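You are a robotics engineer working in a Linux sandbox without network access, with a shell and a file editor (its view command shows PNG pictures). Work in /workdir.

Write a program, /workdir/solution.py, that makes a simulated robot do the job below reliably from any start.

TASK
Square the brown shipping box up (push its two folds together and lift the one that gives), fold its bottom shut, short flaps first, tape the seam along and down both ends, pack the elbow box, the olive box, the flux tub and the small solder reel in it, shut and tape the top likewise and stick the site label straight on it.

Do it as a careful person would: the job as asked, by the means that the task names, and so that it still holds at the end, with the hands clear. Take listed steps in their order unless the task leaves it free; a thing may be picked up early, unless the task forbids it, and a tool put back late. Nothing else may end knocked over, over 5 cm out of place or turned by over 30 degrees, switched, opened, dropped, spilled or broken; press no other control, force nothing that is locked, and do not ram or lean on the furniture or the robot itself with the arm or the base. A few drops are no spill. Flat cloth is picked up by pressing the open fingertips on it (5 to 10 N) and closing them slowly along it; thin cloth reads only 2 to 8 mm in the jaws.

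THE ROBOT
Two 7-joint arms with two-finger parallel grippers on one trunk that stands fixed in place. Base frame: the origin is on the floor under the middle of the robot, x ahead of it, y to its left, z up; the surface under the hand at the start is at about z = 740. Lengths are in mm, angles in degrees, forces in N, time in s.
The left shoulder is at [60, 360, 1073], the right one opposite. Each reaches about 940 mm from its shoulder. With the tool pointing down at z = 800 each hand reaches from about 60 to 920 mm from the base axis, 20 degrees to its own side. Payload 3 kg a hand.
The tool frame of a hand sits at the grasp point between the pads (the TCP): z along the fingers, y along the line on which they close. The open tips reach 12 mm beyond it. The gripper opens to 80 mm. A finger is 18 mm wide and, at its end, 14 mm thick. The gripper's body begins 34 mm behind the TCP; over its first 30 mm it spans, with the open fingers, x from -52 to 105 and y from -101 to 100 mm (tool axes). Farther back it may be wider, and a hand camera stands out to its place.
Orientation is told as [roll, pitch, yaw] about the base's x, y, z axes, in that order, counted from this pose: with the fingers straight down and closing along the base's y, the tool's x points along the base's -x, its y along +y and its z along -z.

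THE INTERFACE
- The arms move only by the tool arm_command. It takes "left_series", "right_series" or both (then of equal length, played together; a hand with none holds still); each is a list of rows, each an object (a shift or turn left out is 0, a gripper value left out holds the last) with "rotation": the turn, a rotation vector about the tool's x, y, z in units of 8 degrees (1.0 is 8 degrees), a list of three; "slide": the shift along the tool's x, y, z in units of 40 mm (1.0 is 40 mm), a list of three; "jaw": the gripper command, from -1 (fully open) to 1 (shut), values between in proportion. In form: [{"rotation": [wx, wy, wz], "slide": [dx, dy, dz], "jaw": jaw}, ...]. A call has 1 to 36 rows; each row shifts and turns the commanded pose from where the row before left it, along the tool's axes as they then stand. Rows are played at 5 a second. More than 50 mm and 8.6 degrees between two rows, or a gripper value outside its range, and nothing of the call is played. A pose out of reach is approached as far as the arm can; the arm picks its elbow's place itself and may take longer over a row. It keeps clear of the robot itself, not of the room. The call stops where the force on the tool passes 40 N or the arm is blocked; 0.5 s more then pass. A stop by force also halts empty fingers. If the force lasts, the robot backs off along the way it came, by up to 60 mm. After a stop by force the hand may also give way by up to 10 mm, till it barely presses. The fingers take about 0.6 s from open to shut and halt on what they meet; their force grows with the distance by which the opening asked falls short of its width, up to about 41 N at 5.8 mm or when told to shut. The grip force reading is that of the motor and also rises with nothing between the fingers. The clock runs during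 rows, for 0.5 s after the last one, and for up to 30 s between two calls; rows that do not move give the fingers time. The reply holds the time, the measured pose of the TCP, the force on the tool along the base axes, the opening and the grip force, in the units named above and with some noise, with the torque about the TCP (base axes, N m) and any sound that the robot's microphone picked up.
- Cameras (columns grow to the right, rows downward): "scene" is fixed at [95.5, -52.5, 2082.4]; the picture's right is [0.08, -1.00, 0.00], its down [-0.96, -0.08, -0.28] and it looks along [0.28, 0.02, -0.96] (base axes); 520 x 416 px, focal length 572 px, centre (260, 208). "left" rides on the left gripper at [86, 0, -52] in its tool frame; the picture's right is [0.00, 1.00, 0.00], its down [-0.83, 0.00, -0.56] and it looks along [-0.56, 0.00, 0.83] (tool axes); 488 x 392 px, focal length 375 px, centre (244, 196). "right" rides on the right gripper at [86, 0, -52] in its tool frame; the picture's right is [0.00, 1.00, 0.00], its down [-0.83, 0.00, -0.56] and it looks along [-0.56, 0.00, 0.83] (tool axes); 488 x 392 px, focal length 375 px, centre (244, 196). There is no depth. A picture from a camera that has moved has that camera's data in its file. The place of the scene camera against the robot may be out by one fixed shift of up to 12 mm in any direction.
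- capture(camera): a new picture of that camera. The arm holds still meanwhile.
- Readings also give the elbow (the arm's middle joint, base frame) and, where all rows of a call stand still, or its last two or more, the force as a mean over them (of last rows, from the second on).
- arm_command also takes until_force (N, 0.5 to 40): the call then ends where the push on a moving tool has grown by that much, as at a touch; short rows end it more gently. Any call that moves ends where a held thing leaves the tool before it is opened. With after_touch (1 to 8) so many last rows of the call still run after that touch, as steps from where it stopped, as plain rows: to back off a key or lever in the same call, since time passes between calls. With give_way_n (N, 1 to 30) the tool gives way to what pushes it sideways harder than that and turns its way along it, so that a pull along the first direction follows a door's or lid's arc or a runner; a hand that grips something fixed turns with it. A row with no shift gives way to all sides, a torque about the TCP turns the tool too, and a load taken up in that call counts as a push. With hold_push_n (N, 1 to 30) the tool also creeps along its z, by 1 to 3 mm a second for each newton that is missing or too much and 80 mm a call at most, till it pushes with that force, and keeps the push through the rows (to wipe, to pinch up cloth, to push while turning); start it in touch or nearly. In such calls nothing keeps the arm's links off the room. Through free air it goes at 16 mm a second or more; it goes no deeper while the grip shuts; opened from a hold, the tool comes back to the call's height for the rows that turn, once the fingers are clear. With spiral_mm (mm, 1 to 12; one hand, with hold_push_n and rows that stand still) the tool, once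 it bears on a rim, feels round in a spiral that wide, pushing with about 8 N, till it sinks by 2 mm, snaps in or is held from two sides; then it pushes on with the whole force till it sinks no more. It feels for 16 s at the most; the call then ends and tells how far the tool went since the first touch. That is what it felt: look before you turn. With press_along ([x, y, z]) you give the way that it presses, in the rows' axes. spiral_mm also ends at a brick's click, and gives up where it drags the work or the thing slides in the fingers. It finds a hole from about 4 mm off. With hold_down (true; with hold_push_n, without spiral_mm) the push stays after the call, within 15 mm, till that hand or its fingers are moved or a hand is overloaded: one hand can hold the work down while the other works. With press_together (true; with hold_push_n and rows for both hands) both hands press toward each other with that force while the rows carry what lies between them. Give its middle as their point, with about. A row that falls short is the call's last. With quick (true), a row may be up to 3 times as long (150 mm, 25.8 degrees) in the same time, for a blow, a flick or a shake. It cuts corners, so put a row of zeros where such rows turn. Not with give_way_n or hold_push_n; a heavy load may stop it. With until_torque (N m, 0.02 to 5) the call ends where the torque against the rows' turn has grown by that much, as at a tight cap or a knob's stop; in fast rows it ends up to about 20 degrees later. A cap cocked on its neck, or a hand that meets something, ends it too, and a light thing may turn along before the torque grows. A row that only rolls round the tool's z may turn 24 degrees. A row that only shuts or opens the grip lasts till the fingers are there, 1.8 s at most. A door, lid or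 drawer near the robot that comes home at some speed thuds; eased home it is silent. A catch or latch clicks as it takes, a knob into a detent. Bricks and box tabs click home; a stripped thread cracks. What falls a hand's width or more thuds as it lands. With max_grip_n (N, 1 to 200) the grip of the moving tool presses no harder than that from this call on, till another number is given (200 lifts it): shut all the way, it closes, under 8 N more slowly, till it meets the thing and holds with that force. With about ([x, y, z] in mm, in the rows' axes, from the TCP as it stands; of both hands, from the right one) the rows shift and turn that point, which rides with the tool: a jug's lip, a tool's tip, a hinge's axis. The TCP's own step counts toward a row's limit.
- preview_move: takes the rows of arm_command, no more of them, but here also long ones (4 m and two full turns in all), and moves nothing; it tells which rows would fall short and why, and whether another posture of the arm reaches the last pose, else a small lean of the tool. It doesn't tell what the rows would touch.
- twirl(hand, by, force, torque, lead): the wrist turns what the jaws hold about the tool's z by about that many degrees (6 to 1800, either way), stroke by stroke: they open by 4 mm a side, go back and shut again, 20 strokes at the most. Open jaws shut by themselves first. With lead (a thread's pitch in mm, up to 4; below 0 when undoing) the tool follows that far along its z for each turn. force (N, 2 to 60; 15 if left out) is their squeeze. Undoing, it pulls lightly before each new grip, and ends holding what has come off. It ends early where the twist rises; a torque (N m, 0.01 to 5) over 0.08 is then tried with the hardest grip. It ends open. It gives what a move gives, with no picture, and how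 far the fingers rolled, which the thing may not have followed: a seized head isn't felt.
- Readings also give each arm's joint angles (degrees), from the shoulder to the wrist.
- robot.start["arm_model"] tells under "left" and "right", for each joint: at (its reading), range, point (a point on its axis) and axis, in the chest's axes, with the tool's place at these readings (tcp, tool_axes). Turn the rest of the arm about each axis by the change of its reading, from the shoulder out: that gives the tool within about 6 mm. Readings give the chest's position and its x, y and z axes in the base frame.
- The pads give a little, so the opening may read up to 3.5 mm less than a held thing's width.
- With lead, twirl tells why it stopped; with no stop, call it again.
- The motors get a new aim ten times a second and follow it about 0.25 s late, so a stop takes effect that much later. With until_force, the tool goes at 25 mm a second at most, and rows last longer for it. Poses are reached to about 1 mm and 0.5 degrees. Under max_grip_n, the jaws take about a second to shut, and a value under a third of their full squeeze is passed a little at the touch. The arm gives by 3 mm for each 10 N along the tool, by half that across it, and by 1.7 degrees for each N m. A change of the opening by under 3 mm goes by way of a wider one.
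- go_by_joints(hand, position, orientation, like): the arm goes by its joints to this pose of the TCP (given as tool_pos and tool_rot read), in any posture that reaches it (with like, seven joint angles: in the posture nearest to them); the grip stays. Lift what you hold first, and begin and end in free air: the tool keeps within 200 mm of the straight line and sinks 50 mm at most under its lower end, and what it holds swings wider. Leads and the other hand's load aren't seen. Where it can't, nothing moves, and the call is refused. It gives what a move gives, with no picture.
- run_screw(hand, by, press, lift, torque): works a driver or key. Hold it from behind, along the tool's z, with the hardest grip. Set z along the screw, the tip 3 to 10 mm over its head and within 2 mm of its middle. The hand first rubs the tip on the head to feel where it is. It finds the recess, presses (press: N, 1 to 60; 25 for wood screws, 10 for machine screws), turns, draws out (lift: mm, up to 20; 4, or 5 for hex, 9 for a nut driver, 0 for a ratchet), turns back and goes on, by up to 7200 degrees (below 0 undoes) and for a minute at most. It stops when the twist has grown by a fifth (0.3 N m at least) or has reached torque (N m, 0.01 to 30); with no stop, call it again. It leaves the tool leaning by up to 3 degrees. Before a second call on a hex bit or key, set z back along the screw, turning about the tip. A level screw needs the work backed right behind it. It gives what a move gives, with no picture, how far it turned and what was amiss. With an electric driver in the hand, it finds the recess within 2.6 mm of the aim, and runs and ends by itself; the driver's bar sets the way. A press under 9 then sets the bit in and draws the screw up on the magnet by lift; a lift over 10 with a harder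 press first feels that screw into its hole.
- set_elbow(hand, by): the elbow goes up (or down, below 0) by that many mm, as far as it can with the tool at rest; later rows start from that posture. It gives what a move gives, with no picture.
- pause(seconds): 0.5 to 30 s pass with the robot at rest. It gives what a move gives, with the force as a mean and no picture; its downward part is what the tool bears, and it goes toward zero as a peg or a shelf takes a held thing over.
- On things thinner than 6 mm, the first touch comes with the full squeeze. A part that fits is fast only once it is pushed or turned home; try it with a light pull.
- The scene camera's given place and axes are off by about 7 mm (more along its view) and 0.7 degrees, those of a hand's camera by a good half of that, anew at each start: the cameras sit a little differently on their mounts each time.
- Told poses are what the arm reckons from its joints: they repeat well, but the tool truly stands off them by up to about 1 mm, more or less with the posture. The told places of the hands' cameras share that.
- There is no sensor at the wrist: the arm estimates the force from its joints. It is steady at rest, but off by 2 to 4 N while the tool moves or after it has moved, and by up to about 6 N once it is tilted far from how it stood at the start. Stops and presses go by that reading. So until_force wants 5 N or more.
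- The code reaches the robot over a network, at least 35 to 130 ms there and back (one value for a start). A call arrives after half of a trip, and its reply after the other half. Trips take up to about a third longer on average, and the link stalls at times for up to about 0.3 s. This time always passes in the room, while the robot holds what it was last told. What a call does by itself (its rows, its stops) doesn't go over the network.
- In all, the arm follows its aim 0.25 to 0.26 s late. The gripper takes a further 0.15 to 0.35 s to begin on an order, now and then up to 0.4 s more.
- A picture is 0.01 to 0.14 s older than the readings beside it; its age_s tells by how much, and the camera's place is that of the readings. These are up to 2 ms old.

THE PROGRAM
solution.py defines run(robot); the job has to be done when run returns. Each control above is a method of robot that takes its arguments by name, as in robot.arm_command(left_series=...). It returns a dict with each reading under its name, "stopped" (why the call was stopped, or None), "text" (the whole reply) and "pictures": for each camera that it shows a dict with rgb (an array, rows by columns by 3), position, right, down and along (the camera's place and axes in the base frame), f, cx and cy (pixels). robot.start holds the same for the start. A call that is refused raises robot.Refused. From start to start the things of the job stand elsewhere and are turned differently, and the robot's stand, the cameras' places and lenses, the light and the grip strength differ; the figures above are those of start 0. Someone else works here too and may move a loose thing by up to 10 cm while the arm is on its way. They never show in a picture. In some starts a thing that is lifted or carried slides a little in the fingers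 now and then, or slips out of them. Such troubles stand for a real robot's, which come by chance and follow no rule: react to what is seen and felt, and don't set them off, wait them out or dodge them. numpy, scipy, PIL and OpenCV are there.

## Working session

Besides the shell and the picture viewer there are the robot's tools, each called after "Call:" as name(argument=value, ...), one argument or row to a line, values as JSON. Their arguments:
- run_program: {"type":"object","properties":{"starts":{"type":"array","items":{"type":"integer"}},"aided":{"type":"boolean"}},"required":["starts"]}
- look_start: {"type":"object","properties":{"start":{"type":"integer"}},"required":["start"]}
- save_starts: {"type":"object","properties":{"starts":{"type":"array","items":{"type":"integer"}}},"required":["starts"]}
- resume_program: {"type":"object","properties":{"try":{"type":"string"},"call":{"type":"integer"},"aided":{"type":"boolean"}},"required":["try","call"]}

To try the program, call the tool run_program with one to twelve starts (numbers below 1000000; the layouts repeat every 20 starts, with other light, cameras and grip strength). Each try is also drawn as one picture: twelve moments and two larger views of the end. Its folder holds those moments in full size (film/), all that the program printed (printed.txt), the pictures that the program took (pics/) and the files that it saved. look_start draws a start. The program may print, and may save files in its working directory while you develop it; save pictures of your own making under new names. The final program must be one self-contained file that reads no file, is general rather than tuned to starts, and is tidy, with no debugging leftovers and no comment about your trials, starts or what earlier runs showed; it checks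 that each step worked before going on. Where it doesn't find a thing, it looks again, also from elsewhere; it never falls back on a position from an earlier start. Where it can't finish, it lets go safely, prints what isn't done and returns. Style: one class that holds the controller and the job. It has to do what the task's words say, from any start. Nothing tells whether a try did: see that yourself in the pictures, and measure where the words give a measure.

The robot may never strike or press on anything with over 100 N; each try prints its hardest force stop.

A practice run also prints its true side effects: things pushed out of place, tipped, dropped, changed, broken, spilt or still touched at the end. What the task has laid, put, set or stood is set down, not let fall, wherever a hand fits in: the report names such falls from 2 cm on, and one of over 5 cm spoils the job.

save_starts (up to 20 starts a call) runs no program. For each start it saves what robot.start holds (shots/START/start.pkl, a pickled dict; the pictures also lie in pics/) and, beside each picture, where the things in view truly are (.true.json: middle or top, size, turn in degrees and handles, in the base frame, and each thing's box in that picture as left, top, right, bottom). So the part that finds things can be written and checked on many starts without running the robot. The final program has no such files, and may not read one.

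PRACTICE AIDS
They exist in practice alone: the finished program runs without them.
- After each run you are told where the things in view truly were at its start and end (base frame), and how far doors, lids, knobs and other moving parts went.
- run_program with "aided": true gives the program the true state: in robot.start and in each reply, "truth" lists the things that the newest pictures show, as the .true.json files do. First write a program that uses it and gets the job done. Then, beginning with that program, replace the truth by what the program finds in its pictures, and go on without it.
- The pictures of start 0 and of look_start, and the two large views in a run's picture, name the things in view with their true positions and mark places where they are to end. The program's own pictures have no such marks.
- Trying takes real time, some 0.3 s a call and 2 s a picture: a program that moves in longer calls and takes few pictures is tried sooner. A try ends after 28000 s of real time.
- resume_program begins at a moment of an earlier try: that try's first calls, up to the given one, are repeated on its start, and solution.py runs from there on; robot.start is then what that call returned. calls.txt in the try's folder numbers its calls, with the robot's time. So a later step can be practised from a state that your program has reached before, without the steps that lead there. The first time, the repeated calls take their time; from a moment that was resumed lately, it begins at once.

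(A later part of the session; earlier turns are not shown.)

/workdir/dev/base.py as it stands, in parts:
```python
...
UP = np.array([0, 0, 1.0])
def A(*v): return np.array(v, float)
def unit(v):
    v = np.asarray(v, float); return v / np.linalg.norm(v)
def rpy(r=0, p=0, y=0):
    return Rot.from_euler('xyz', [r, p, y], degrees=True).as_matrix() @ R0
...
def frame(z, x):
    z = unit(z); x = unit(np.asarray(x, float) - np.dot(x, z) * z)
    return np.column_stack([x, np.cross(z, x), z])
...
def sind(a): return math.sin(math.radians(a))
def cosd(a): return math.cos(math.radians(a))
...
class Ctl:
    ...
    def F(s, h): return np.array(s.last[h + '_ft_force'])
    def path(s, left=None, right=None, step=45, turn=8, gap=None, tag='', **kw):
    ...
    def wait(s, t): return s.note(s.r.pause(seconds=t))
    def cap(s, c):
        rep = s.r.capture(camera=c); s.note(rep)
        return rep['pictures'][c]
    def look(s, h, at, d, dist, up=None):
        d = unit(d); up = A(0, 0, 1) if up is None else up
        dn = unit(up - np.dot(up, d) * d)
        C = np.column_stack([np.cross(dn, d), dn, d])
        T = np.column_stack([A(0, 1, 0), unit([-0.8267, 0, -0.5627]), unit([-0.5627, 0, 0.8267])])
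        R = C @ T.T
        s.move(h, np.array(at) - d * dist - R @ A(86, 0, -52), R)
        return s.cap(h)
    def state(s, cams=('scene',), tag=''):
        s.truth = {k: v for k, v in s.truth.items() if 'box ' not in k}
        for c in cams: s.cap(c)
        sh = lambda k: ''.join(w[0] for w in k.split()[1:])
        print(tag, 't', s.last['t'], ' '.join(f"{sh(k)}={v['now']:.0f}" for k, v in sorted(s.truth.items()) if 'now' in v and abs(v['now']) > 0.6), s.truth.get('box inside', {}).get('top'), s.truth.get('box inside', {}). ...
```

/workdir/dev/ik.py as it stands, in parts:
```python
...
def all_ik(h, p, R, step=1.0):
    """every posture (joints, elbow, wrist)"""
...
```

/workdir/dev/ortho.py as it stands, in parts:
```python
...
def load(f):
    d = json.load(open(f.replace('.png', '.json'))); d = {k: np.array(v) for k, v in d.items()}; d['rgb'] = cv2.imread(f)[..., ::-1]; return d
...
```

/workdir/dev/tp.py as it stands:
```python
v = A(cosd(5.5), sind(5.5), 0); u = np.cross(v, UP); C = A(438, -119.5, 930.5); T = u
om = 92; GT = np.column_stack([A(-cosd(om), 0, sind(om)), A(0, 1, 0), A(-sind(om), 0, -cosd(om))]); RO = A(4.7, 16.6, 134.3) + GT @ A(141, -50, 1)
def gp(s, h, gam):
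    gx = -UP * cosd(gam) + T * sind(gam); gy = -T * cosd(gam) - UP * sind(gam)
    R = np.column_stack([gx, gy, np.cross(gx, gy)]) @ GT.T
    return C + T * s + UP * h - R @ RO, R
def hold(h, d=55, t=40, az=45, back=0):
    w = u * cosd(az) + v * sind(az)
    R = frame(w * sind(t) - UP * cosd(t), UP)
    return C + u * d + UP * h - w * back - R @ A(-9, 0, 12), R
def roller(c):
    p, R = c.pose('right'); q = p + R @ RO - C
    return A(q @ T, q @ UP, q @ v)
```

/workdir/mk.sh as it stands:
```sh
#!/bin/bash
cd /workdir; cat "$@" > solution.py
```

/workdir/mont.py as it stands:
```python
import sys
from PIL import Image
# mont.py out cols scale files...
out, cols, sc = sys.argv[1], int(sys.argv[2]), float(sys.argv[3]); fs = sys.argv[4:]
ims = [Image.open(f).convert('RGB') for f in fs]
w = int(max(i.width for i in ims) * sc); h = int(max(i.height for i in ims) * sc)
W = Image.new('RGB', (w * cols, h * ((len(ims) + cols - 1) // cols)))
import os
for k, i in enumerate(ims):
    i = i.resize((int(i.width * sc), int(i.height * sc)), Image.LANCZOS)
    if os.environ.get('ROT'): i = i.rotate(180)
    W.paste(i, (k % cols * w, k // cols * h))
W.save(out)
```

```bash
cd /workdir && cat > dev/e1.py <<'EOF'
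T = -u
def hold(h, t=40, d=85):
    R = frame(u * sind(t) - UP * cosd(t), -u)
    return C - u * d + UP * h - R @ A(9, 0, 12), R
def run(robot):
    c = Ctl(robot)
    def rep(tag): c.state(('left', 'right'), tag=f'{tag} ro {roller(c)} {c.F("left")} {c.F("right")} {c.last["right_finger_gap"]} {c.truth.get("box", {}).get("centre")} {c.truth.get("box", {}).get("yaw")}')
    c.path(left=[hold(50), hold(20), hold(-9)], step=12)
    g = 0
    c.path(right=[(A(540, -450, 1200), rpy(0, 0, 90)), gp(-190, 0, g), gp(-150, -45, g)], tag='by'); rep('by')
    c.path(right=[gp(-125, -45, g)], until_force=5); rep('touch')
    s = roller(c)[0]
    for d in (5, 10, 14):
        c.path(right=[gp(s + d, -45, g)]); c.wait(.5); rep(d)
    c.path(right=[gp(s + d, -30, g)], step=8); rep('up')
    c.path(right=[gp(s + d, -15, g)], step=8); rep('up')
    c.path(right=[gp(s - 30, -15, g), gp(s - 30, 120, g)], step=20); rep('off')
    c.look('right', C - T * 124 - UP * 20, [0.0, 0.8, -0.6], 400, up=A(1,0,0)) if 0 else None
    c.cap('scene')
EOF
./mk.sh dev/base.py dev/ik.py dev/tp.py dev/e1.py
```

```text
(no output)
```

Call:
resume_program(
  try="022_start9",
  call=235,
  aided=true,
)

```text
start 9: the program ran to its end; ended at 300 s after 29 calls; force stops 0; side effects: order box back bottom is still touched; order box front bottom is still touched; order gun is still touched; picture: runs/028_start9/film.png
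truly, at the start (base frame, mm): brown shipping box middle [445.0, -85.0, 742.0], turned -90.0 degrees; elbow box middle [450.0, 225.0, 764.0], turned -90.0 degrees; brown shipping box inside top [400.0, -85.0, 828.0], turned -90.0 degrees; olive box middle [360.0, 128.0, 760.0], turned -90.0 degrees; flux tub middle [450.0, 125.0, 764.0], turned -90.0 degrees; small solder reel middle [360.0, 230.0, 759.0], turned -90.0 degrees; site label middle [589.0, 140.0, 815.0], turned -90.0 degrees; brown shipping box front top flap middle [539.0, -85.0, 742.0], turned to 0.0 degrees (shut 90.0, open 0.0); brown shipping box back top flap middle [539.0, -255.0, 752.0], turned to 0.0 degrees (shut 90.0, open 0.0); brown shipping box left top flap middle [535.0, -50.0, 749.0], turned to 0.0 degrees (shut 90.0, open 0.0); shipping box leaflet middle [815.0, -170.0, 873.0], turned -90.0 degrees; brown shipping box back wall middle [445.0, -255.0, 752.0], turned to 178.0 degrees (shut 90.0, open 0.0); brown shipping box left wall middle [445.0, -50.0, 749.0], turned to 2.0 degrees (shut 90.0, open 0.0); brown shipping box front bottom flap middle [351.0, -85.0, 742.0], turned to 0.0 degrees (shut 90.0, open 0.0); brown shipping box left bottom flap middle [355.0, -50.0, 749.0], turned to 0.0 degrees (shut 90.0, open 0.0); brown shipping box back bottom flap middle [351.0, -255.0, 752.0], turned to 0.0 degrees (shut 90.0, open 0.0)
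truly, at the end (base frame, mm): brown shipping box middle [353.0, -128.0, 876.0], turned -84.0 degrees; elbow box middle [450.0, 225.0, 764.0], turned -90.0 degrees; brown shipping box inside top [439.0, -118.0, 921.0], turned -84.0 degrees; olive box middle [361.0, 128.0, 760.0], turned -90.0 degrees; flux tub middle [454.0, 128.0, 764.0], turned -100.0 degrees; small solder reel middle [360.0, 230.0, 759.0], turned -90.0 degrees; site label middle [589.0, 140.0, 815.0], turned -90.0 degrees; brown shipping box left bottom flap middle [430.0, -41.0, 923.0], turned to 89.6 degrees (shut 90.0, open 0.0); brown shipping box left wall middle [426.0, 2.0, 876.0], turned to 89.4 degrees (shut 90.0, open 0.0); brown shipping box front bottom flap middle [395.0, -123.0, 929.0], turned to 87.6 degrees (shut 90.0, open 0.0); brown shipping box back bottom flap middle [482.0, -115.0, 929.0], turned to 87.0 degrees (shut 90.0, open 0.0); brown shipping box back wall middle [525.0, -110.0, 876.0], turned to 90.6 degrees (shut 90.0, open 0.0); red tape gun middle [460.0, -334.0, 1191.0], turned 117.0 degrees; brown shipping box left top flap middle [426.0, 2.0, 786.0], turned to -0.0 degrees (shut 90.0, open 0.0); brown shipping box right bottom flap middle [448.0, -197.0, 924.0], turned to 89.6 degrees (shut 90.0, open 0.0); brown shipping box back top flap middle [525.0, -110.0, 783.0], turned to 0.7 degrees (shut 90.0, open 0.0)
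truly, parts that move: brown shipping box front top flap turns from 90 (shut) to 0 (open) degrees: 0 at the start, 0 to 0.8 on the way, 0.7 at the end; brown shipping box back top flap turns from 90 (shut) to 0 (open) degrees: 0 at the start, 0 to 0.7 on the way, 0.7 at the end; brown shipping box left top flap turns from 90 (shut) to 0 (open) degrees: 0 at the start, 0 to 0 on the way, -0 at the end; brown shipping box back wall turns from 90 (shut) to 0 (open) degrees: 178 at the start, 90.5 to 178 on the way, 90.6 at the end; brown shipping box left wall turns from 90 (shut) to 0 (open) degrees: 2 at the start, 2 to 89.5 on the way, 89.4 at the end; brown shipping box front bottom flap turns from 90 (shut) to 0 (open) degrees: 0 at the start, 0 to 90.3 on the way, 87.6 at the end; brown shipping box left bottom flap turns from 90 (shut) to 0 (open) degrees: 0 at the start, 0 to 90.4 on the way, 89.6 at the end; brown shipping box back bottom flap turns from 90 (shut) to 0 (open) degrees: 0 at the start, 0 to 90.3 on the way, 87 at the end
 l [430.5 -34.9 943.4] err [ 0.7 -0.8  6.9] 0.5 F [-2.8 -2.1 25.6] gap 79.2 
by r [ 455.8 -301.4 1162. ] err [-0.8  0.6  1.1] 0.4 F [ 0.9 -0.1 -4.1] gap 21.8 
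by ro [-149.4  -43.9   -1.5] [-2.8 -2.1 23.9] [ 0.9 -0.1 -4.1] 21.8 [352.0, -128.0, 876.0] -84.0 t 286.8 bbf=90 bw=90 fbf=90 ftf=1 lbf=90 lw=90 rbf=90 None None tilt 90
 r [ 454.  -281.2 1161.6] err [-0.2 -4.1  0.7] 1.0 F [ 0.3 -2.4 -3.8] gap 21.8 stopped in row 1 (right hand): the force on the tool changed by as muc
touch ro [-133.9  -44.8   -1.1] [-5.5 -0.8  8.7] [ 0.3 -2.4 -3.8] 21.8 [352.0, -128.0, 876.0] -84.0 t 288.7 bbf=87 bw=90 fbf=87 ftf=1 lbf=90 lw=90 rbf=90 [439.0, -118.0, 921.0] -84.0 tilt 90
   >> heard: rip
5 ro [-132.7  -45.1    0. ] [-4.4 -1.4  8.2] [ 0.5 -4.5 -3.5] 21.8 [352.0, -128.0, 876.0] -84.0 t 290.6 bbf=87 btf=1 bw=90 fbf=87 lbf=90 lw=90 rbf=90 [439.0, -118.0, 921.0] -84.0 tilt 90
10 ro [-129.3  -44.9   -0.6] [-4.3 -0.5  8.4] [ 1.3 -5.7 -4.3] 21.8 [352.0, -128.0, 876.0] -84.0 t 292.6 bbf=87 btf=1 bw=90 fbf=87 lbf=90 lw=90 rbf=90 [439.0, -118.0, 921.0] -84.0 tilt 90
14 ro [-126.3  -45.3   -0.2] [-4.2 -0.2  8.3] [ 3.  -5.7 -4. ] 22.2 [352.0, -128.0, 876.0] -84.0 t 294.5 bbf=87 btf=1 bw=90 fbf=87 lbf=90 lw=90 rbf=90 [439.0, -118.0, 921.0] -84.0 tilt 90
   >> heard: rip
up ro [-125.6  -30.5   -1.1] [-4.   1.1  8.1] [ 0.4 -4.4 -5.4] 22.2 [352.0, -127.0, 877.0] -84.0 t 295.6 bbf=87 btf=1 bw=91 fbf=87 lbf=90 lw=89 rbf=90 [439.0, -118.0, 921.0] -84.0 tilt 90
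   >> heard: rip
up ro [-125.5  -15.5   -0.7] [-4.5  1.1  8.9] [ 2.7 -4.7 -5.5] 22.2 [352.0, -127.0, 877.0] -84.0 t 296.7 bbf=87 btf=1 bw=91 fbf=87 lbf=90 lw=89 rbf=90 [439.0, -118.0, 921.0] -84.0 tilt 90
   >> heard: snap
off ro [-161.1  120.9    0.2] [-4.3 -1.1  7.7] [ 1.2 -0.1 -4. ] 21.8 [353.0, -128.0, 876.0] -84.0 t 299.4 bbf=87 btf=1 bw=91 fbf=88 lbf=90 lw=89 rbf=90 [439.0, -118.0, 921.0] -84.0 tilt 90
```

```bash
cd /workdir
cat > dev/e1.py <<'EOF'
def run(robot):
    c = Ctl(robot)
    def rep(tag): c.state(('left', 'right'), tag=f'{tag} ro {roller(c)} {c.F("left")} {c.F("right")} {c.last["right_finger_gap"]} {c.truth.get("box", {}).get("centre")} {c.truth.get("box", {}).get("yaw")}')
    def sh(P, d): return P[0] + d, P[1]
    def js(h): print('   ', h, c.last[h + '_joint angles'], c.last[h + '_elbow'])
    js('left'); js('right')
    c.path(left=[hold(110), sh(hold(75), -v * 90)], tag='park'); js('left')
    c.path(right=[gp(180, 85, -20), gp(-170, 85, -20), gp(-160, -45, 0)], tag='by'); js('right')
    c.path(left=[hold(75)], tag='in'); c.path(left=[hold(20), hold(-7)], step=12, tag='hold'); js('left'); rep('hold')
    s = -124
    c.path(right=[gp(-140, -45, 0)]); c.path(right=[gp(s, -45, 0)], step=6); rep('press')
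    c.path(right=[gp(s, -5, 0)], step=8); rep('up')
    c.path(right=[gp(-120, 5, 0), gp(-105, 7, -5)], step=5); rep('corner')
    c.path(left=[hold(30), sh(hold(30), -v * 100)], step=20); rep('free')
    c.path(right=[gp(0, 7, -7)], step=10); rep('top')
    c.path(right=[gp(100, 7, -20)], step=10); rep('top')
    c.look('left', C - T * 124 - UP * 20, [0.4, -0.8, -0.45], 240)
EOF
./mk.sh dev/base.py dev/ik.py dev/tp.py dev/e1.py
```

```text
(no output)
```

Call:
resume_program(
  try="022_start9",
  call=235,
  aided=true,
)

```text
start 9: the program ran to its end; ended at 311 s after 27 calls; force stops 0; side effects: order gun is still touched; picture: runs/029_start9/film.png
truly, at the start (base frame, mm): brown shipping box middle [445.0, -85.0, 742.0], turned -90.0 degrees; elbow box middle [450.0, 225.0, 764.0], turned -90.0 degrees; brown shipping box inside top [400.0, -85.0, 828.0], turned -90.0 degrees; olive box middle [360.0, 128.0, 760.0], turned -90.0 degrees; flux tub middle [450.0, 125.0, 764.0], turned -90.0 degrees; small solder reel middle [360.0, 230.0, 759.0], turned -90.0 degrees; site label middle [589.0, 140.0, 815.0], turned -90.0 degrees; brown shipping box front top flap middle [539.0, -85.0, 742.0], turned to 0.0 degrees (shut 90.0, open 0.0); brown shipping box back top flap middle [539.0, -255.0, 752.0], turned to 0.0 degrees (shut 90.0, open 0.0); brown shipping box left top flap middle [535.0, -50.0, 749.0], turned to 0.0 degrees (shut 90.0, open 0.0); shipping box leaflet middle [815.0, -170.0, 873.0], turned -90.0 degrees; brown shipping box back wall middle [445.0, -255.0, 752.0], turned to 178.0 degrees (shut 90.0, open 0.0); brown shipping box left wall middle [445.0, -50.0, 749.0], turned to 2.0 degrees (shut 90.0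, open 0.0); brown shipping box front bottom flap middle [351.0, -85.0, 742.0], turned to 0.0 degrees (shut 90.0, open 0.0); brown shipping box left bottom flap middle [355.0, -50.0, 749.0], turned to 0.0 degrees (shut 90.0, open 0.0); brown shipping box back bottom flap middle [351.0, -255.0, 752.0], turned to 0.0 degrees (shut 90.0, open 0.0)
truly, at the end (base frame, mm): brown shipping box middle [258.0, -124.0, 876.0], turned -84.0 degrees; elbow box middle [450.0, 225.0, 764.0], turned -90.0 degrees; brown shipping box inside top [344.0, -114.0, 921.0], turned -84.0 degrees; olive box middle [361.0, 128.0, 760.0], turned -90.0 degrees; flux tub middle [454.0, 128.0, 764.0], turned -100.0 degrees; small solder reel middle [360.0, 230.0, 759.0], turned -90.0 degrees; site label middle [589.0, 140.0, 815.0], turned -90.0 degrees; red tape gun middle [474.0, -233.0, 1093.0], turned 63.0 degrees; brown shipping box left bottom flap middle [334.0, -39.0, 924.0], turned to 88.9 degrees (shut 90.0, open 0.0); brown shipping box left wall middle [331.0, 4.0, 876.0], turned to 87.7 degrees (shut 90.0, open 0.0); brown shipping box back bottom flap middle [397.0, -115.0, 954.0], turned to 52.1 degrees (shut 90.0, open 0.0); brown shipping box front bottom flap middle [291.0, -120.0, 954.0], turned to 50.7 degrees (shut 90.0, open 0.0); brown shipping box left top flap middle [331.0, 4.0, 787.0], turned to -0.0 degrees (shut 90.0, open 0.0); brown shipping box back wall middle [431.0, -111.0, 876.0], turned to 92.3 degrees (shut 90.0, open 0.0); order tray middle [405.0, 180.0, 746.0], turned -90.0 degrees; brown shipping box right bottom flap middle [355.0, -195.0, 924.0], turned to 88.9 degrees (shut 90.0, open 0.0)
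truly, parts that move: brown shipping box front top flap turns from 90 (shut) to 0 (open) degrees: 0 at the start, 0 to 1.1 on the way, 1 at the end; brown shipping box back top flap turns from 90 (shut) to 0 (open) degrees: 0 at the start, 0 to 0.8 on the way, 0.5 at the end; brown shipping box left top flap turns from 90 (shut) to 0 (open) degrees: 0 at the start, 0 to 0 on the way, -0 at the end; brown shipping box back wall turns from 90 (shut) to 0 (open) degrees: 178 at the start, 90.5 to 178 on the way, 92.3 at the end; brown shipping box left wall turns from 90 (shut) to 0 (open) degrees: 2 at the start, 2 to 89.5 on the way, 87.7 at the end; brown shipping box front bottom flap turns from 90 (shut) to 0 (open) degrees: 0 at the start, 0 to 54.5 on the way, 50.7 at the end; brown shipping box left bottom flap turns from 90 (shut) to 0 (open) degrees: 0 at the start, 0 to 88.9 on the way, 88.9 at the end; brown shipping box back bottom flap turns from 90 (shut) to 0 (open) degrees: 0 at the start, 0 to 58.3 on the way, 52.1 at the end
k l [ 352.7 -182.4 1020.6] err [-0.4 -0.   0.1] 0.2 F [-3.5 -2.7  1.8] gap 79.9 
    left [0.2, 12.9, 61.2, 127.0, -75.3, 23.3, -96.9] [168.9, 287.0, 1372.2]
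by r [ 418.3   68.2 1168.5] err [-0.2 -4.7  7.6] 1.2 F [ 0.8  0.7 -4.5] gap 21.8 
    right [20.2, -2.5, 29.4, 107.3, 0.8, 72.8, 43.9] [99.9, -301.9, 1392.0]
in l [ 418.  -176.3 1019.6] err [-24.6  -2.6  -0.9] 0.1 F [-4.4 -0.5 -1.1] gap 79.9 
hold l [ 431.9 -174.7  988.3] err [-10.7  -1.   49.8] 0.2 F [-2.7 -0.9 -0.2] gap 79.9 
    left [-2.7, 27.5, 59.1, 119.8, -87.8, 26.6, -98.1] [247.0, 298.1, 1333.9]
hold ro [-160.9  -38.6   -1.2] [-2.7 -0.9 -0.2] [ 0.6 -1.1 -3.9] 21.8 [360.0, -127.0, 876.0] -84.0 t 289.9 bbf=58 bw=90 fbf=53 ftf=1 lbf=88 lw=90 rbf=88 rw=90 [446.0, -117.0, 921.0] -84.0 tilt 90
 r [ 420.6   48.2 1167.5] err [ 0.2 -4.8  6.6] 1.1 F [ 1.1  1.  -4.3] gap 21.8 
 r [ 420.6   46.9 1167. ] err [-1.3  9.8  6.1] 1.2 F [ 0.7  0.8 -4.3] gap 21.8 
press ro [-139.7  -39.5   -1.4] [-2.  -0.5  0. ] [ 0.7  0.8 -4.3] 21.8 [360.0, -127.0, 876.0] -84.0 t 291.5 bbf=58 bw=90 fbf=53 ftf=1 lbf=88 lw=90 rbf=88 rw=90 [446.0, -117.0, 921.0] -84.0 tilt 90
 r [ 420.7   46.4 1207.8] err [-1.2  9.3  6.9] 1.2 F [ 0.6  0.6 -4.3] gap 21.8 
up ro [-139.2    1.3   -1.3] [-2.4 -0.2  1. ] [ 0.6  0.6 -4.3] 21.8 [360.0, -127.0, 876.0] -84.0 t 293.2 bbf=58 bw=90 fbf=53 ftf=1 lbf=88 lw=90 rbf=88 rw=90 [446.0, -117.0, 921.0] -84.0 tilt 90
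   >> the left wrist leant on something, up to 25 N
 r [ 421.8   13.6 1220.3] err [-4.3 19.4  5.6] 3.7 F [-0.4 27.6 -7.9] gap 23.7 
corner ro [-142.6   12.5   -1.3] [-2.6  1.2  1.6] [-0.4 27.6 -7.9] 23.7 [360.0, -127.0, 876.0] -84.0 t 296.1 bbf=57 bw=90 fbf=52 ftf=1 lbf=88 lw=90 rbf=88 rw=90 [446.0, -118.0, 921.0] -84.0 tilt 90
   >> the left wrist leant on something, up to 28 N
free ro [-118.4   12.4   -1.1] [-3.9 -0.3 -0.1] [ 1.1 -0.5 -4.3] 21.8 [297.0, -130.0, 876.0] -87.0 t 298.2 bbf=52 btf=1 bw=91 fbf=50 ftf=1 lbf=88 lw=89 rbf=88 rw=89 None None tilt 90
 r [ 440.9 -127.9 1223.1] err [ 3.8 -7.9  8.2] 0.6 F [ 1.3  7.3 -3.5] gap 24.8 
top ro [ 7.3 15.2  5.1] [-3.  -4.8  3.7] [ 1.3  7.3 -3.5] 24.8 [289.0, -163.0, 876.0] -104.0 t 301.7 bbf=48 bw=92 fbf=51 ftf=1 lbf=89 lw=88 rbf=89 rw=88 [373.0, -183.0, 921.0] -104.0 tilt 90
 r [ 457.2 -291.7 1221. ] err [  4.6 -10.1  13.3] 3.1 F [ 1.   0.7 -3.9] gap 21.8 
top ro [124.7  17.4   1. ] [-4.4  1.7  2.2] [ 1.   0.7 -3.9] 21.8 [286.0, -164.0, 877.0] -104.0 t 305.8 bbf=52 bw=92 fbf=54 ftf=1 lbf=89 lw=88 rbf=89 [370.0, -186.0, 921.0] -104.0 tilt 90
```

```bash
cd /workdir && ls runs/029_start9/film && python3 mont.py v/a.png 2 0.8 runs/029_start9/film/*0[4-7]*.png 2>&1 | tail -1
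```

```text
00_278s.png
01_278s.png
02_293s.png
03_293s.png
04_293s.png
05_293s.png
06_311s.png
07_311s.png
08_311s.png
09_311s.png
10_311s.png
11_311s.png
```

View /workdir/runs/029_start9/film.png

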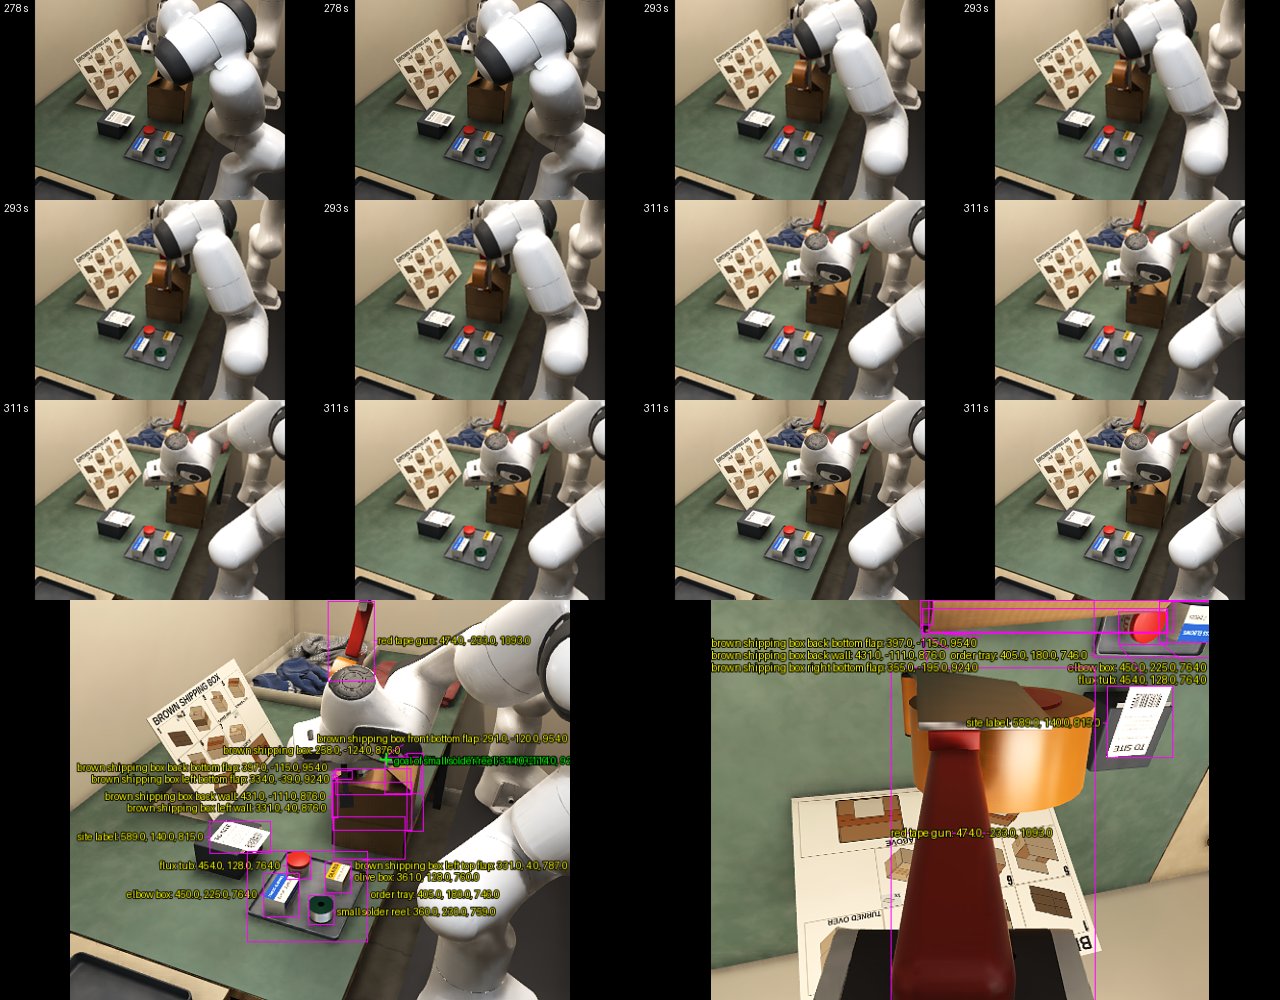

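```bash
cd /workdir && cat dev/kin.py | head -40; python3 - <<'EOF'
import pickle
d=pickle.load(open('shots/9/start.pkl','rb'))
for h in ('left','right'):
    for j in d['arm_model'][h]['joints'] if 'joints' in d['arm_model'][h] else d['arm_model'][h].items(): print(h,j)
EOF
nproc
```

```text
import pickle, sys
sys.path.insert(0, '/workdir/dev')
from base import *
ST = pickle.load(open('/workdir/shots/0/start.pkl', 'rb'))
def rod(a, t):
    K = np.array([[0, -a[2], a[1]], [a[2], 0, -a[0]], [-a[1], a[0], 0]]); return np.eye(3) + math.sin(t) * K + (1 - math.cos(t)) * K @ K
class Arm:
    def __init__(s, h):
        m = ST['arm_model'][h]; s.at = np.array(m['at']); s.rng = np.array(m['range'])
        s.P = np.array(m['point']) + A(0, 0, 1073); s.Ax = np.array([unit(a) for a in m['axis']])
        s.tcp = np.array(m['tcp']) + A(0, 0, 1073); s.R = np.array(m['tool_axes']).T
    def fk(s, q):
        R = np.eye(3); t = np.zeros(3); P = []; Ax = []
        for i in range(7):
            p = R @ s.P[i] + t; a = R @ s.Ax[i]; P.append(p); Ax.append(a)
            Ri = rod(a, math.radians(q[i] - s.at[i])); R = Ri @ R; t = Ri @ (t - p) + p
        return R @ s.tcp + t, R @ s.R, np.array(P), np.array(Ax)
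    def margin(s, q): return np.minimum(q - s.rng[:, 0], s.rng[:, 1] - q)
    def ik(s, p, R, q, it=40, null=1.0):
        q = q.copy()
        for k in range(it):
            pt, Rt, P, Ax = s.fk(q)
            e = np.r_[(p - pt) / 300, Rot.from_matrix(R @ Rt.T).as_rotvec()]
            J = np.vstack([np.cross(Ax, pt - P).T / 300, Ax.T])
            Ji = J.T @ np.linalg.inv(J @ J.T + 1e-3 * np.eye(6))
            lo = q - s.rng[:, 0]; hi = s.rng[:, 1] - q
            g = np.exp(-lo / 12) - np.exp(-hi / 12)
            dq = Ji @ e + (np.eye(7) - Ji @ J) @ g * 0.15 * null * (k < it - 4)
            dq *= min(1, 0.3 / (abs(dq).max() + 1e-9))
            q = np.clip(q + np.degrees(dq), s.rng[:, 0] + 1, s.rng[:, 1] - 1)
        pt, Rt, P, Ax = s.fk(q)
        return q, np.linalg.norm(p - pt) + 5 * ang(R, Rt), P
    def track(s, poses, q, it=10):
        out = []
        for p, R in poses:
            q, e, P = s.ik(p, R, q, it); out.append((q, e, P))
        return out
def dense(ws, step=40, turn=10):
    out = [ws[0]]
    for (p0, R0_), (p1, R1) in zip(ws, ws[1:]):
left ('at', [-2.25, -2.95, -0.03, 124.34, 0.0, 58.63, -2.31])
left ('range', [[-164.0, 164.0], [-99.0, 99.0], [-164.0, 164.0], [6.0, 174.0], [-164.0, 164.0], [-33.0, 179.0], [-209.0, 119.0]])
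left ('point', [[60.0, 360.0, 0.0], [60.0, 360.0, 0.0], [43.8, 359.4, 315.6], [126.1, 362.6, 319.8], [496.6, 377.4, 190.2], [496.6, 377.4, 190.2], [584.4, 380.9, 83.2]])
left ('axis', [[0.0, 0.0, -1.0], [-0.0392, 0.9992, 0.0], [0.0514, 0.002, -0.9987], [-0.0398, 0.9992, 0.0], [-0.8529, -0.034, 0.5209], [-0.0398, 0.9992, 0.0], [0.0005, 0.0001, 1.0]])
left ('slides', [False, False, False, False, False, False, False])
left ('tcp', [584.4, 380.9, -16.8])
left ('tool_axes', [[-1.0, 0.0004, 0.0005], [0.0004, 1.0, -0.0001], [-0.0005, -0.0001, -1.0]])
right ('at', [16.12, 5.79, 5.59, 119.98, -0.68, 54.27, 22.11])
right ('range', [[-164.0, 164.0], [-99.0, 99.0], [-164.0, 164.0], [6.0, 174.0], [-164.0, 164.0], [-33.0, 179.0], [-209.0, 119.0]])
right ('point', [[60.0, -360.0, 0.0], [60.0, -360.0, 0.0], [90.6, -351.2, 314.4], [166.9, -320.8, 306.1], [500.7, -186.4, 148.8], [500.7, -186.4, 148.8], [582.3, -153.3, 41.8]])
right ('axis', [[0.0, 0.0, 1.0], [-0.2776, 0.9607, 0.0], [0.0969, 0.028, 0.9949], [-0.3694, 0.9292, 0.0098], [0.7522, 0.3052, -0.5841], [-0.3758, 0.9267, 0.0002], [-0.0002, 0.0001, -1.0]])
right ('slides', [False, False, False, False, False, False, False])
right ('tcp', [582.2, -153.3, -58.2])
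right ('tool_axes', [[-1.0, 0.0006, 0.0002], [0.0006, 1.0, 0.0001], [-0.0002, 0.0001, -1.0]])
2
```

```bash
cd /workdir && cat > dev/caps.py <<'EOF'
import sys; sys.path.insert(0,'/workdir/dev')
from base import *
exec(open('/workdir/dev/ik.py').read())
def seg(a,b,r,n): return [np.r_[a+(b-a)*t, r] for t in np.linspace(0,1,n)]
HAND=np.array([(0,y,-62,30) for y in (-72,-36,0,36,72)]+[(-35,0,-62,20),(55,0,-60,22),(86,0,-52,24),(0,0,-110,45),(0,0,-160,50),(0,0,-207,52)]+[(0,y,z,11) for y in (-47,47) for z in (2,-18)],float)
def spheres(h,p,R,o,side=1):
    S=A(60,360 if h=='left' else -360,1073); E,W=o[7:10],o[10:13]
    x6=unit(p-207*R[:,2]-W); a6=np.cross(x6,R[:,2]); f=unit(W-E)
    a4=unit(np.cross(E-S,W-E))
    s=seg(S,E,62,5)+seg(E-a4*55,E+a4*55,60,3)+seg(E,E+f*190,58,4)+seg(E+f*190,W+side*a6*75,42,5)+seg(W,W+side*a6*75,52,2)
    return np.vstack([s,np.c_[HAND[:,:3]@R.T+p,HAND[:,3]]])
GUN=np.array([(x,-17,0,19) for x in range(-140,-20,25)]+[(33+32*cosd(a),9+32*sind(a),z,24) for a in range(0,360,45) for z in (-8,8)]+[(x,y,z,15) for x,y in ((141,-50),(100,-45),(110,-20),(60,-45)) for z in (-16,16)],float)
def dist(a,b,arg=False):
    d=np.linalg.norm(a[:,None,:3]-b[None,:,:3],axis=2)-a[:,None,3]-b[None,:,3]
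    return (d.min(),np.unravel_index(d.argmin(),d.shape)) if arg else d.min()
def gunpose(C,T,s,h,gam,om,flip):
    GT=np.column_stack([A(-cosd(om),0,sind(om)),A(0,1,0),A(-sind(om),0,-cosd(om))])
    if flip: GT=np.diag([-1,-1,1.])@GT
    gx=-UP*cosd(gam)+T*sind(gam); gy=-T*cosd(gam)-UP*sind(gam); G=np.column_stack([gx,gy,np.cross(gx,gy)])
    o=C+T*s+UP*h-G@A(141,-50,0)
    return o+G@A(-133,-17,0), G@GT.T, np.c_[GUN[:,:3]@G.T+o,GUN[:,3]]
def holdpose(C,u,h,d,t,az):
    v=np.cross(UP,u); w=u*cosd(az)+v*sind(az); R=frame(w*sind(t)-UP*cosd(t),UP)
    return C+u*d+UP*h-R@A(-9,0,12),R
if __name__=='__main__':
    for (pl,Rl,ql,pr,qr) in [(A(431.9,-174.7,988.3),None,A(-2.7,27.5,59.1,119.8,-87.8,26.6,-98.1),A(420.6,48.2,1167.5),A(20.2,-2.5,29.4,107.3,0.8,72.8,43.9))]:
        u=A(sind(5.5),-cosd(5.5),0); C=A(438,-119.5,930.5)
        _,Rl=holdpose(C,u,0,55,40,45); _,Rr,g=gunpose(C,u,-160,-39,0,92,0)
        ol=all_ik('left',pl,Rl); ol=ol[np.linalg.norm(ol[:,7:10]-A(247,298,1334),axis=1).argmin()]
        orr=all_ik('right',pr,Rr); orr=orr[np.linalg.norm(orr[:,7:10]-A(100,-302,1392),axis=1).argmin()]
        print(ol,orr)
        for sl in (1,-1):
            print(sl,dist(spheres('left',pl,Rl,ol,sl),spheres('right',pr,Rr,orr),True),dist(spheres('left',pl,Rl,ol,sl),g,True))
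EOF
python3 dev/caps.py
```

```text
[  -2.1   27.    58.3  119.8  -87.5   25.9  -98.   244.7  296.7 1334.8  377.4  -16.9 1139.    54.2] [  33.2   -4.3   15.2  109.5   -0.2   73.2   43.    94.6 -311.4 1394.1  355.1  -18.4 1372.1   64.5]
1 (np.float64(-49.110951449382654), (np.int64(14), np.int64(25))) (np.float64(8.226953861022153), (np.int64(14), np.int64(0)))
-1 (np.float64(-5.407637784356012), (np.int64(17), np.int64(30))) (np.float64(28.234213285041264), (np.int64(17), np.int64(1)))
```

```bash
cd /workdir && cat > dev/c1.py <<'EOF'
from caps import *
import itertools
def evalc(Cx,Cy,Cz,psi,om,flip,g0,d,t,az):
    u=A(sind(psi),-cosd(psi),0); C=A(Cx,Cy,Cz)
    pl,Rl=holdpose(C,u,0,d,t,az); ol=all_ik('left',pl,Rl,4); ol=ol[(ol[:,13]>15)&(ol[:,9]>950)&(abs(ol[:,0])<110)]
    if not len(ol): return None
    res=np.full(len(ol),1e3); mr=1e3
    for s,h in ((-137,-45),(-95,12)):
        pr,Rr,g=gunpose(C,u,s,h,g0,om,flip); o=all_ik('right',pr,Rr,6); o=o[(o[:,9]>1150)&(abs(o[:,4])<60)]
        if not len(o): return None
        o=o[o[:,13].argmax()]; mr=min(mr,o[13]); sr=np.vstack([spheres('right',pr,Rr,o,1),g])
        res=np.minimum(res,[dist(spheres('left',pl,Rl,x,-1),sr) for x in ol])
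    i=res.argmax(); j=ol[:,13].argmax()
    return res[i],ol[i,9],ol[i,13],res[j],ol[j,9],mr
for Cx,Cy in ((440,-120),(500,-120)):
  for psi in (0,-20):
    for om,flip in ((90,0),(75,0),(75,1)):
      for d,t,az in ((55,40,45),(80,50,60)):
        r=evalc(Cx,Cy,930,psi,om,flip,0,d,t,az)
        print((Cx,Cy,psi,om,flip,d,t,az), None if r is None else np.round(r))
EOF
cd dev && python3 c1.py
```

```text
(440, -120, 0, 90, 0, 55, 40, 45) [  31. 1331.   16.  -30. 1307.   69.]
(440, -120, 0, 90, 0, 80, 50, 60) [  48. 1271.   16.   -4. 1328.   69.]
(440, -120, 0, 75, 0, 55, 40, 45) [  31. 1331.   16.  -30. 1307.   76.]
(440, -120, 0, 75, 0, 80, 50, 60) [  48. 1271.   16.   11. 1328.   76.]
(440, -120, 0, 75, 1, 55, 40, 45) [  31. 1331.   16.  -30. 1307.   78.]
(440, -120, 0, 75, 1, 80, 50, 60) [  48. 1271.   16.   19. 1328.   78.]
(440, -120, -20, 90, 0, 55, 40, 45) [  31. 1340.   16.  -12. 1242.   70.]
(440, -120, -20, 90, 0, 80, 50, 60) [  48. 1310.   15.   26. 1299.   70.]
(440, -120, -20, 75, 0, 55, 40, 45) [  31. 1340.   16.  -12. 1242.   69.]
(440, -120, -20, 75, 0, 80, 50, 60) [  48. 1310.   15.   26. 1299.   69.]
(440, -120, -20, 75, 1, 55, 40, 45) [  31. 1340.   16.  -12. 1242.   83.]
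(440, -120, -20, 75, 1, 80, 50, 60) [  48. 1310.   15.   26. 1299.   83.]
(500, -120, 0, 90, 0, 55, 40, 45) [  31. 1319.   16.  -28. 1249.   76.]
(500, -120, 0, 90, 0, 80, 50, 60) [  48. 1266.   16.   10. 1300.   76.]
(500, -120, 0, 75, 0, 55, 40, 45) [  31. 1319.   16.  -28. 1249.   75.]
(500, -120, 0, 75, 0, 80, 50, 60) [  48. 1266.   16.   27. 1300.   75.]
(500, -120, 0, 75, 1, 55, 40, 45) [  31. 1319.   16.  -28. 1249.   75.]
(500, -120, 0, 75, 1, 80, 50, 60) [  48. 1266.   16.   27. 1300.   75.]
(500, -120, -20, 90, 0, 55, 40, 45) [  31. 1321.   16.    4. 1267.   70.]
(500, -120, -20, 90, 0, 80, 50, 60) [  48. 1303.   17.   26. 1277.   70.]
(500, -120, -20, 75, 0, 55, 40, 45) [  31. 1321.   16.    4. 1267.   70.]
(500, -120, -20, 75, 0, 80, 50, 60) [  48. 1303.   17.   26. 1277.   70.]
(500, -120, -20, 75, 1, 55, 40, 45) [  31. 1321.   16.    4. 1267.   71.]
(500, -120, -20, 75, 1, 80, 50, 60) [  48. 1303.   17.   26. 1277.   71.]
```

```bash
cd /workdir/dev && cat > c2.py <<'EOF'
from caps import *
def evalc(Cx,Cy,Cz,psi,om,flip,g0,d,t,az):
    u=A(sind(psi),-cosd(psi),0); C=A(Cx,Cy,Cz)
    pl,Rl=holdpose(C,u,0,d,t,az); ol=all_ik('left',pl,Rl,4); ol=ol[(ol[:,13]>15)&(ol[:,9]>950)&(abs(ol[:,0])<110)&(ol[:,5]<175)&(abs(ol[:,4])<150)]
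    if not len(ol): return None
    res=np.full(len(ol),1e3); mr=1e3
    for s,h in ((-137,-45),(-110,12)):
        pr,Rr,g=gunpose(C,u,s,h,g0,om,flip); o=all_ik('right',pr,Rr,6); o=o[(o[:,9]>1150)&(abs(o[:,4])<60)]
        if not len(o): return None
        o=o[o[:,13].argmax()]; mr=min(mr,o[13]); sr=np.vstack([spheres('right',pr,Rr,o,1),g])
        res=np.minimum(res,[dist(spheres('left',pl,Rl,x,-1),sr) for x in ol])
    return ol,res
if __name__=='__main__':
  for d,t,az in ((80,50,60),(80,50,120),(30,50,120),(80,30,120),(80,20,135),(80,0,180),(80,20,180)):
    r=evalc(480,-120,930,0,75,0,0,d,t,az)
    print((d,t,az))
    if r is None: continue
    ol,res=r; k=np.argsort(ol[:,4]); ol=ol[k];res=res[k]
    for i in np.linspace(0,len(ol)-1,7).astype(int): print('    ',np.round(ol[i,[3,4,5,6,7,8,9,13]]),round(res[i]))
EOF
python3 c2.py
```

```text
(80, 50, 60)
     [  89. -148.  -15.   11.   96.   89. 1251.   16.] 43
     [  95. -119.  -16.  -17.   87.   88. 1252.   17.] 24
     [ 110.  -74.   -9.  -69.   91.  110. 1280.   24.] 27
     [ 119.  -31.  -12. -109.   75.  106. 1278.   21.] 42
     [ 121.    7.  -12. -145.   71.  105. 1277.   21.] 62
     [ 116.   48.  -11. -185.   70.  101. 1271.   22.] 62
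     [  89.  149.  -15.   71.  100.   91. 1253.   15.] 62
(80, 50, 120)
     [  87. -120.  119.  -57.  335.  191. 1120.   19.] 56
     [  87.  -60.   75.  -57.  192.  133. 1267.   60.] 93
     [  89.  -31.   60.  -69.  103.   92. 1255.   55.] 112
     [  90.  -16.   57.  -77.   65.   75. 1232.   48.] 125
     [  90.   -9.   56.  -81.   49.   68. 1218.   44.] 123
     [  90.    5.   55.  -89.   23.   56. 1186.   36.] 121
     [  89.   35.   62. -105.  -10.   42. 1100.   16.] 116
(30, 50, 120)
     [  99. -115.  118.  -53.  356.  238. 1139.   22.] 39
     [  99.  -65.   73.  -53.  201.  170. 1298.   67.] 69
     [ 101.  -37.   56.  -65.  101.  119. 1290.   19.] 75
     [ 103.  -23.   51.  -73.   60.   98. 1268.   56.] 75
     [ 103.  -10.   49.  -81.   28.   82. 1242.   45.] 75
     [ 103.    9.   49.  -93.   -8.   65. 1194.   36.] 75
     [ 101.   36.   55. -109.  -40.   51. 1107.   17.] 75
(80, 30, 120)
     [  86.  -99.  104.  -57.  347.  224. 1150.   24.] 12
     [  88.  -50.   68.  -65.  230.  171. 1278.   61.] 35
     [  91.  -17.   56.  -81.  137.  119. 1279.   62.] 90
     [  91.   -3.   54.  -89.  102.   98. 1263.   27.] 100
     [  91.   11.   55.  -97.   71.   80. 1240.   39.] 110
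     [  90.   25.   57. -105.   45.   63. 1208.   40.] 110
     [  88.   51.   68. -117.   14.   42. 1130.   21.] 110
(80, 20, 135)
     [  81.  -68.   88.  -49.  316.  212. 1211.   41.] -17
     [  83.  -35.   69.  -61.  232.  167. 1272.   61.] 22
     [  85.   -4.   63.  -77.  152.  117. 1270.   60.] 81
     [  85.   11.   63.  -85.  118.   94. 1253.   27.] 88
     [  84.   26.   66.  -93.   87.   72. 1225.   42.] 103
     [  84.   34.   69.  -97.   73.   62. 1205.   40.] 112
     [  82.   53.   78. -105.   51.   42. 1148.   25.] 112
(80, 0, 180)
(80, 20, 180)
     [  63.  -59.  101.  -13.  308.  176. 1179.   35.] -4
     [  65.  -34.   90.  -21.  267.  155. 1220.   48.] 7
     [  67.   -7.   84.  -33.  211.  119. 1235.   53.] 47
     [  66.   18.   85.  -45.  160.   84. 1215.   46.] 81
     [  66.   27.   88.  -49.  146.   72. 1201.   42.] 87
     [  64.   48.   95.  -57.  123.   51. 1158.   29.] 90
     [  63.   63.  103.  -61.  118.   42. 1122.   18.] 90/workdir/dev/base.py:8: RuntimeWarning: invalid value encountered in divide
  v = np.asarray(v, float); return v / np.linalg.norm(v)
```

```bash
cd /workdir
cat > dev/e1.py <<'EOF'
def run(robot):
    c = Ctl(robot)
    def rep(tag): c.state(('left', 'right'), tag=f'{tag} ro {roller(c)} {c.F("left")} {c.F("right")} {c.last["right_finger_gap"]} {c.truth.get("box", {}).get("centre")} {c.truth.get("box", {}).get("yaw")}')
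    def sh(P, d): return P[0] + d, P[1]
    def js(h): print('   ', h, c.last[h + '_joint angles'], c.last[h + '_elbow'])
    H = lambda h: hold(h, 50, 42, 122)
    c.path(left=[hold(130, 0, 20, 60), H(110), H(70)], tag='in'); c.path(left=[H(20), H(-7)], step=12, tag='hold'); js('left'); rep('hold')
    c.path(left=[H(70), sh(H(70), -v * 90)], step=25, tag='out'); js('left')
    c.path(right=[gp(180, 85, -20), gp(-170, 85, -20), gp(-160, -45, 0)], tag='by'); js('right')
    c.path(left=[H(70)], tag='in'); c.path(left=[H(20), H(-7)], step=12, tag='hold'); js('left'); rep('hold')
    s = -124
    c.path(right=[gp(-140, -45, 0)]); c.path(right=[gp(s, -45, 0)], step=6); rep('press')
    c.path(right=[gp(s, -5, 0)], step=8); rep('up')
    c.path(right=[gp(-120, 5, 0), gp(-105, 7, -5)], step=5); rep('corner')
    c.path(left=[H(25), sh(H(25), -v * 100)], step=20); rep('free')
    c.path(right=[gp(0, 7, -7)], step=10); rep('top')
    c.path(right=[gp(100, 7, -20)], step=10); rep('top')
EOF
./mk.sh dev/base.py dev/ik.py dev/tp.py dev/e1.py
```

```text
(no output)
```

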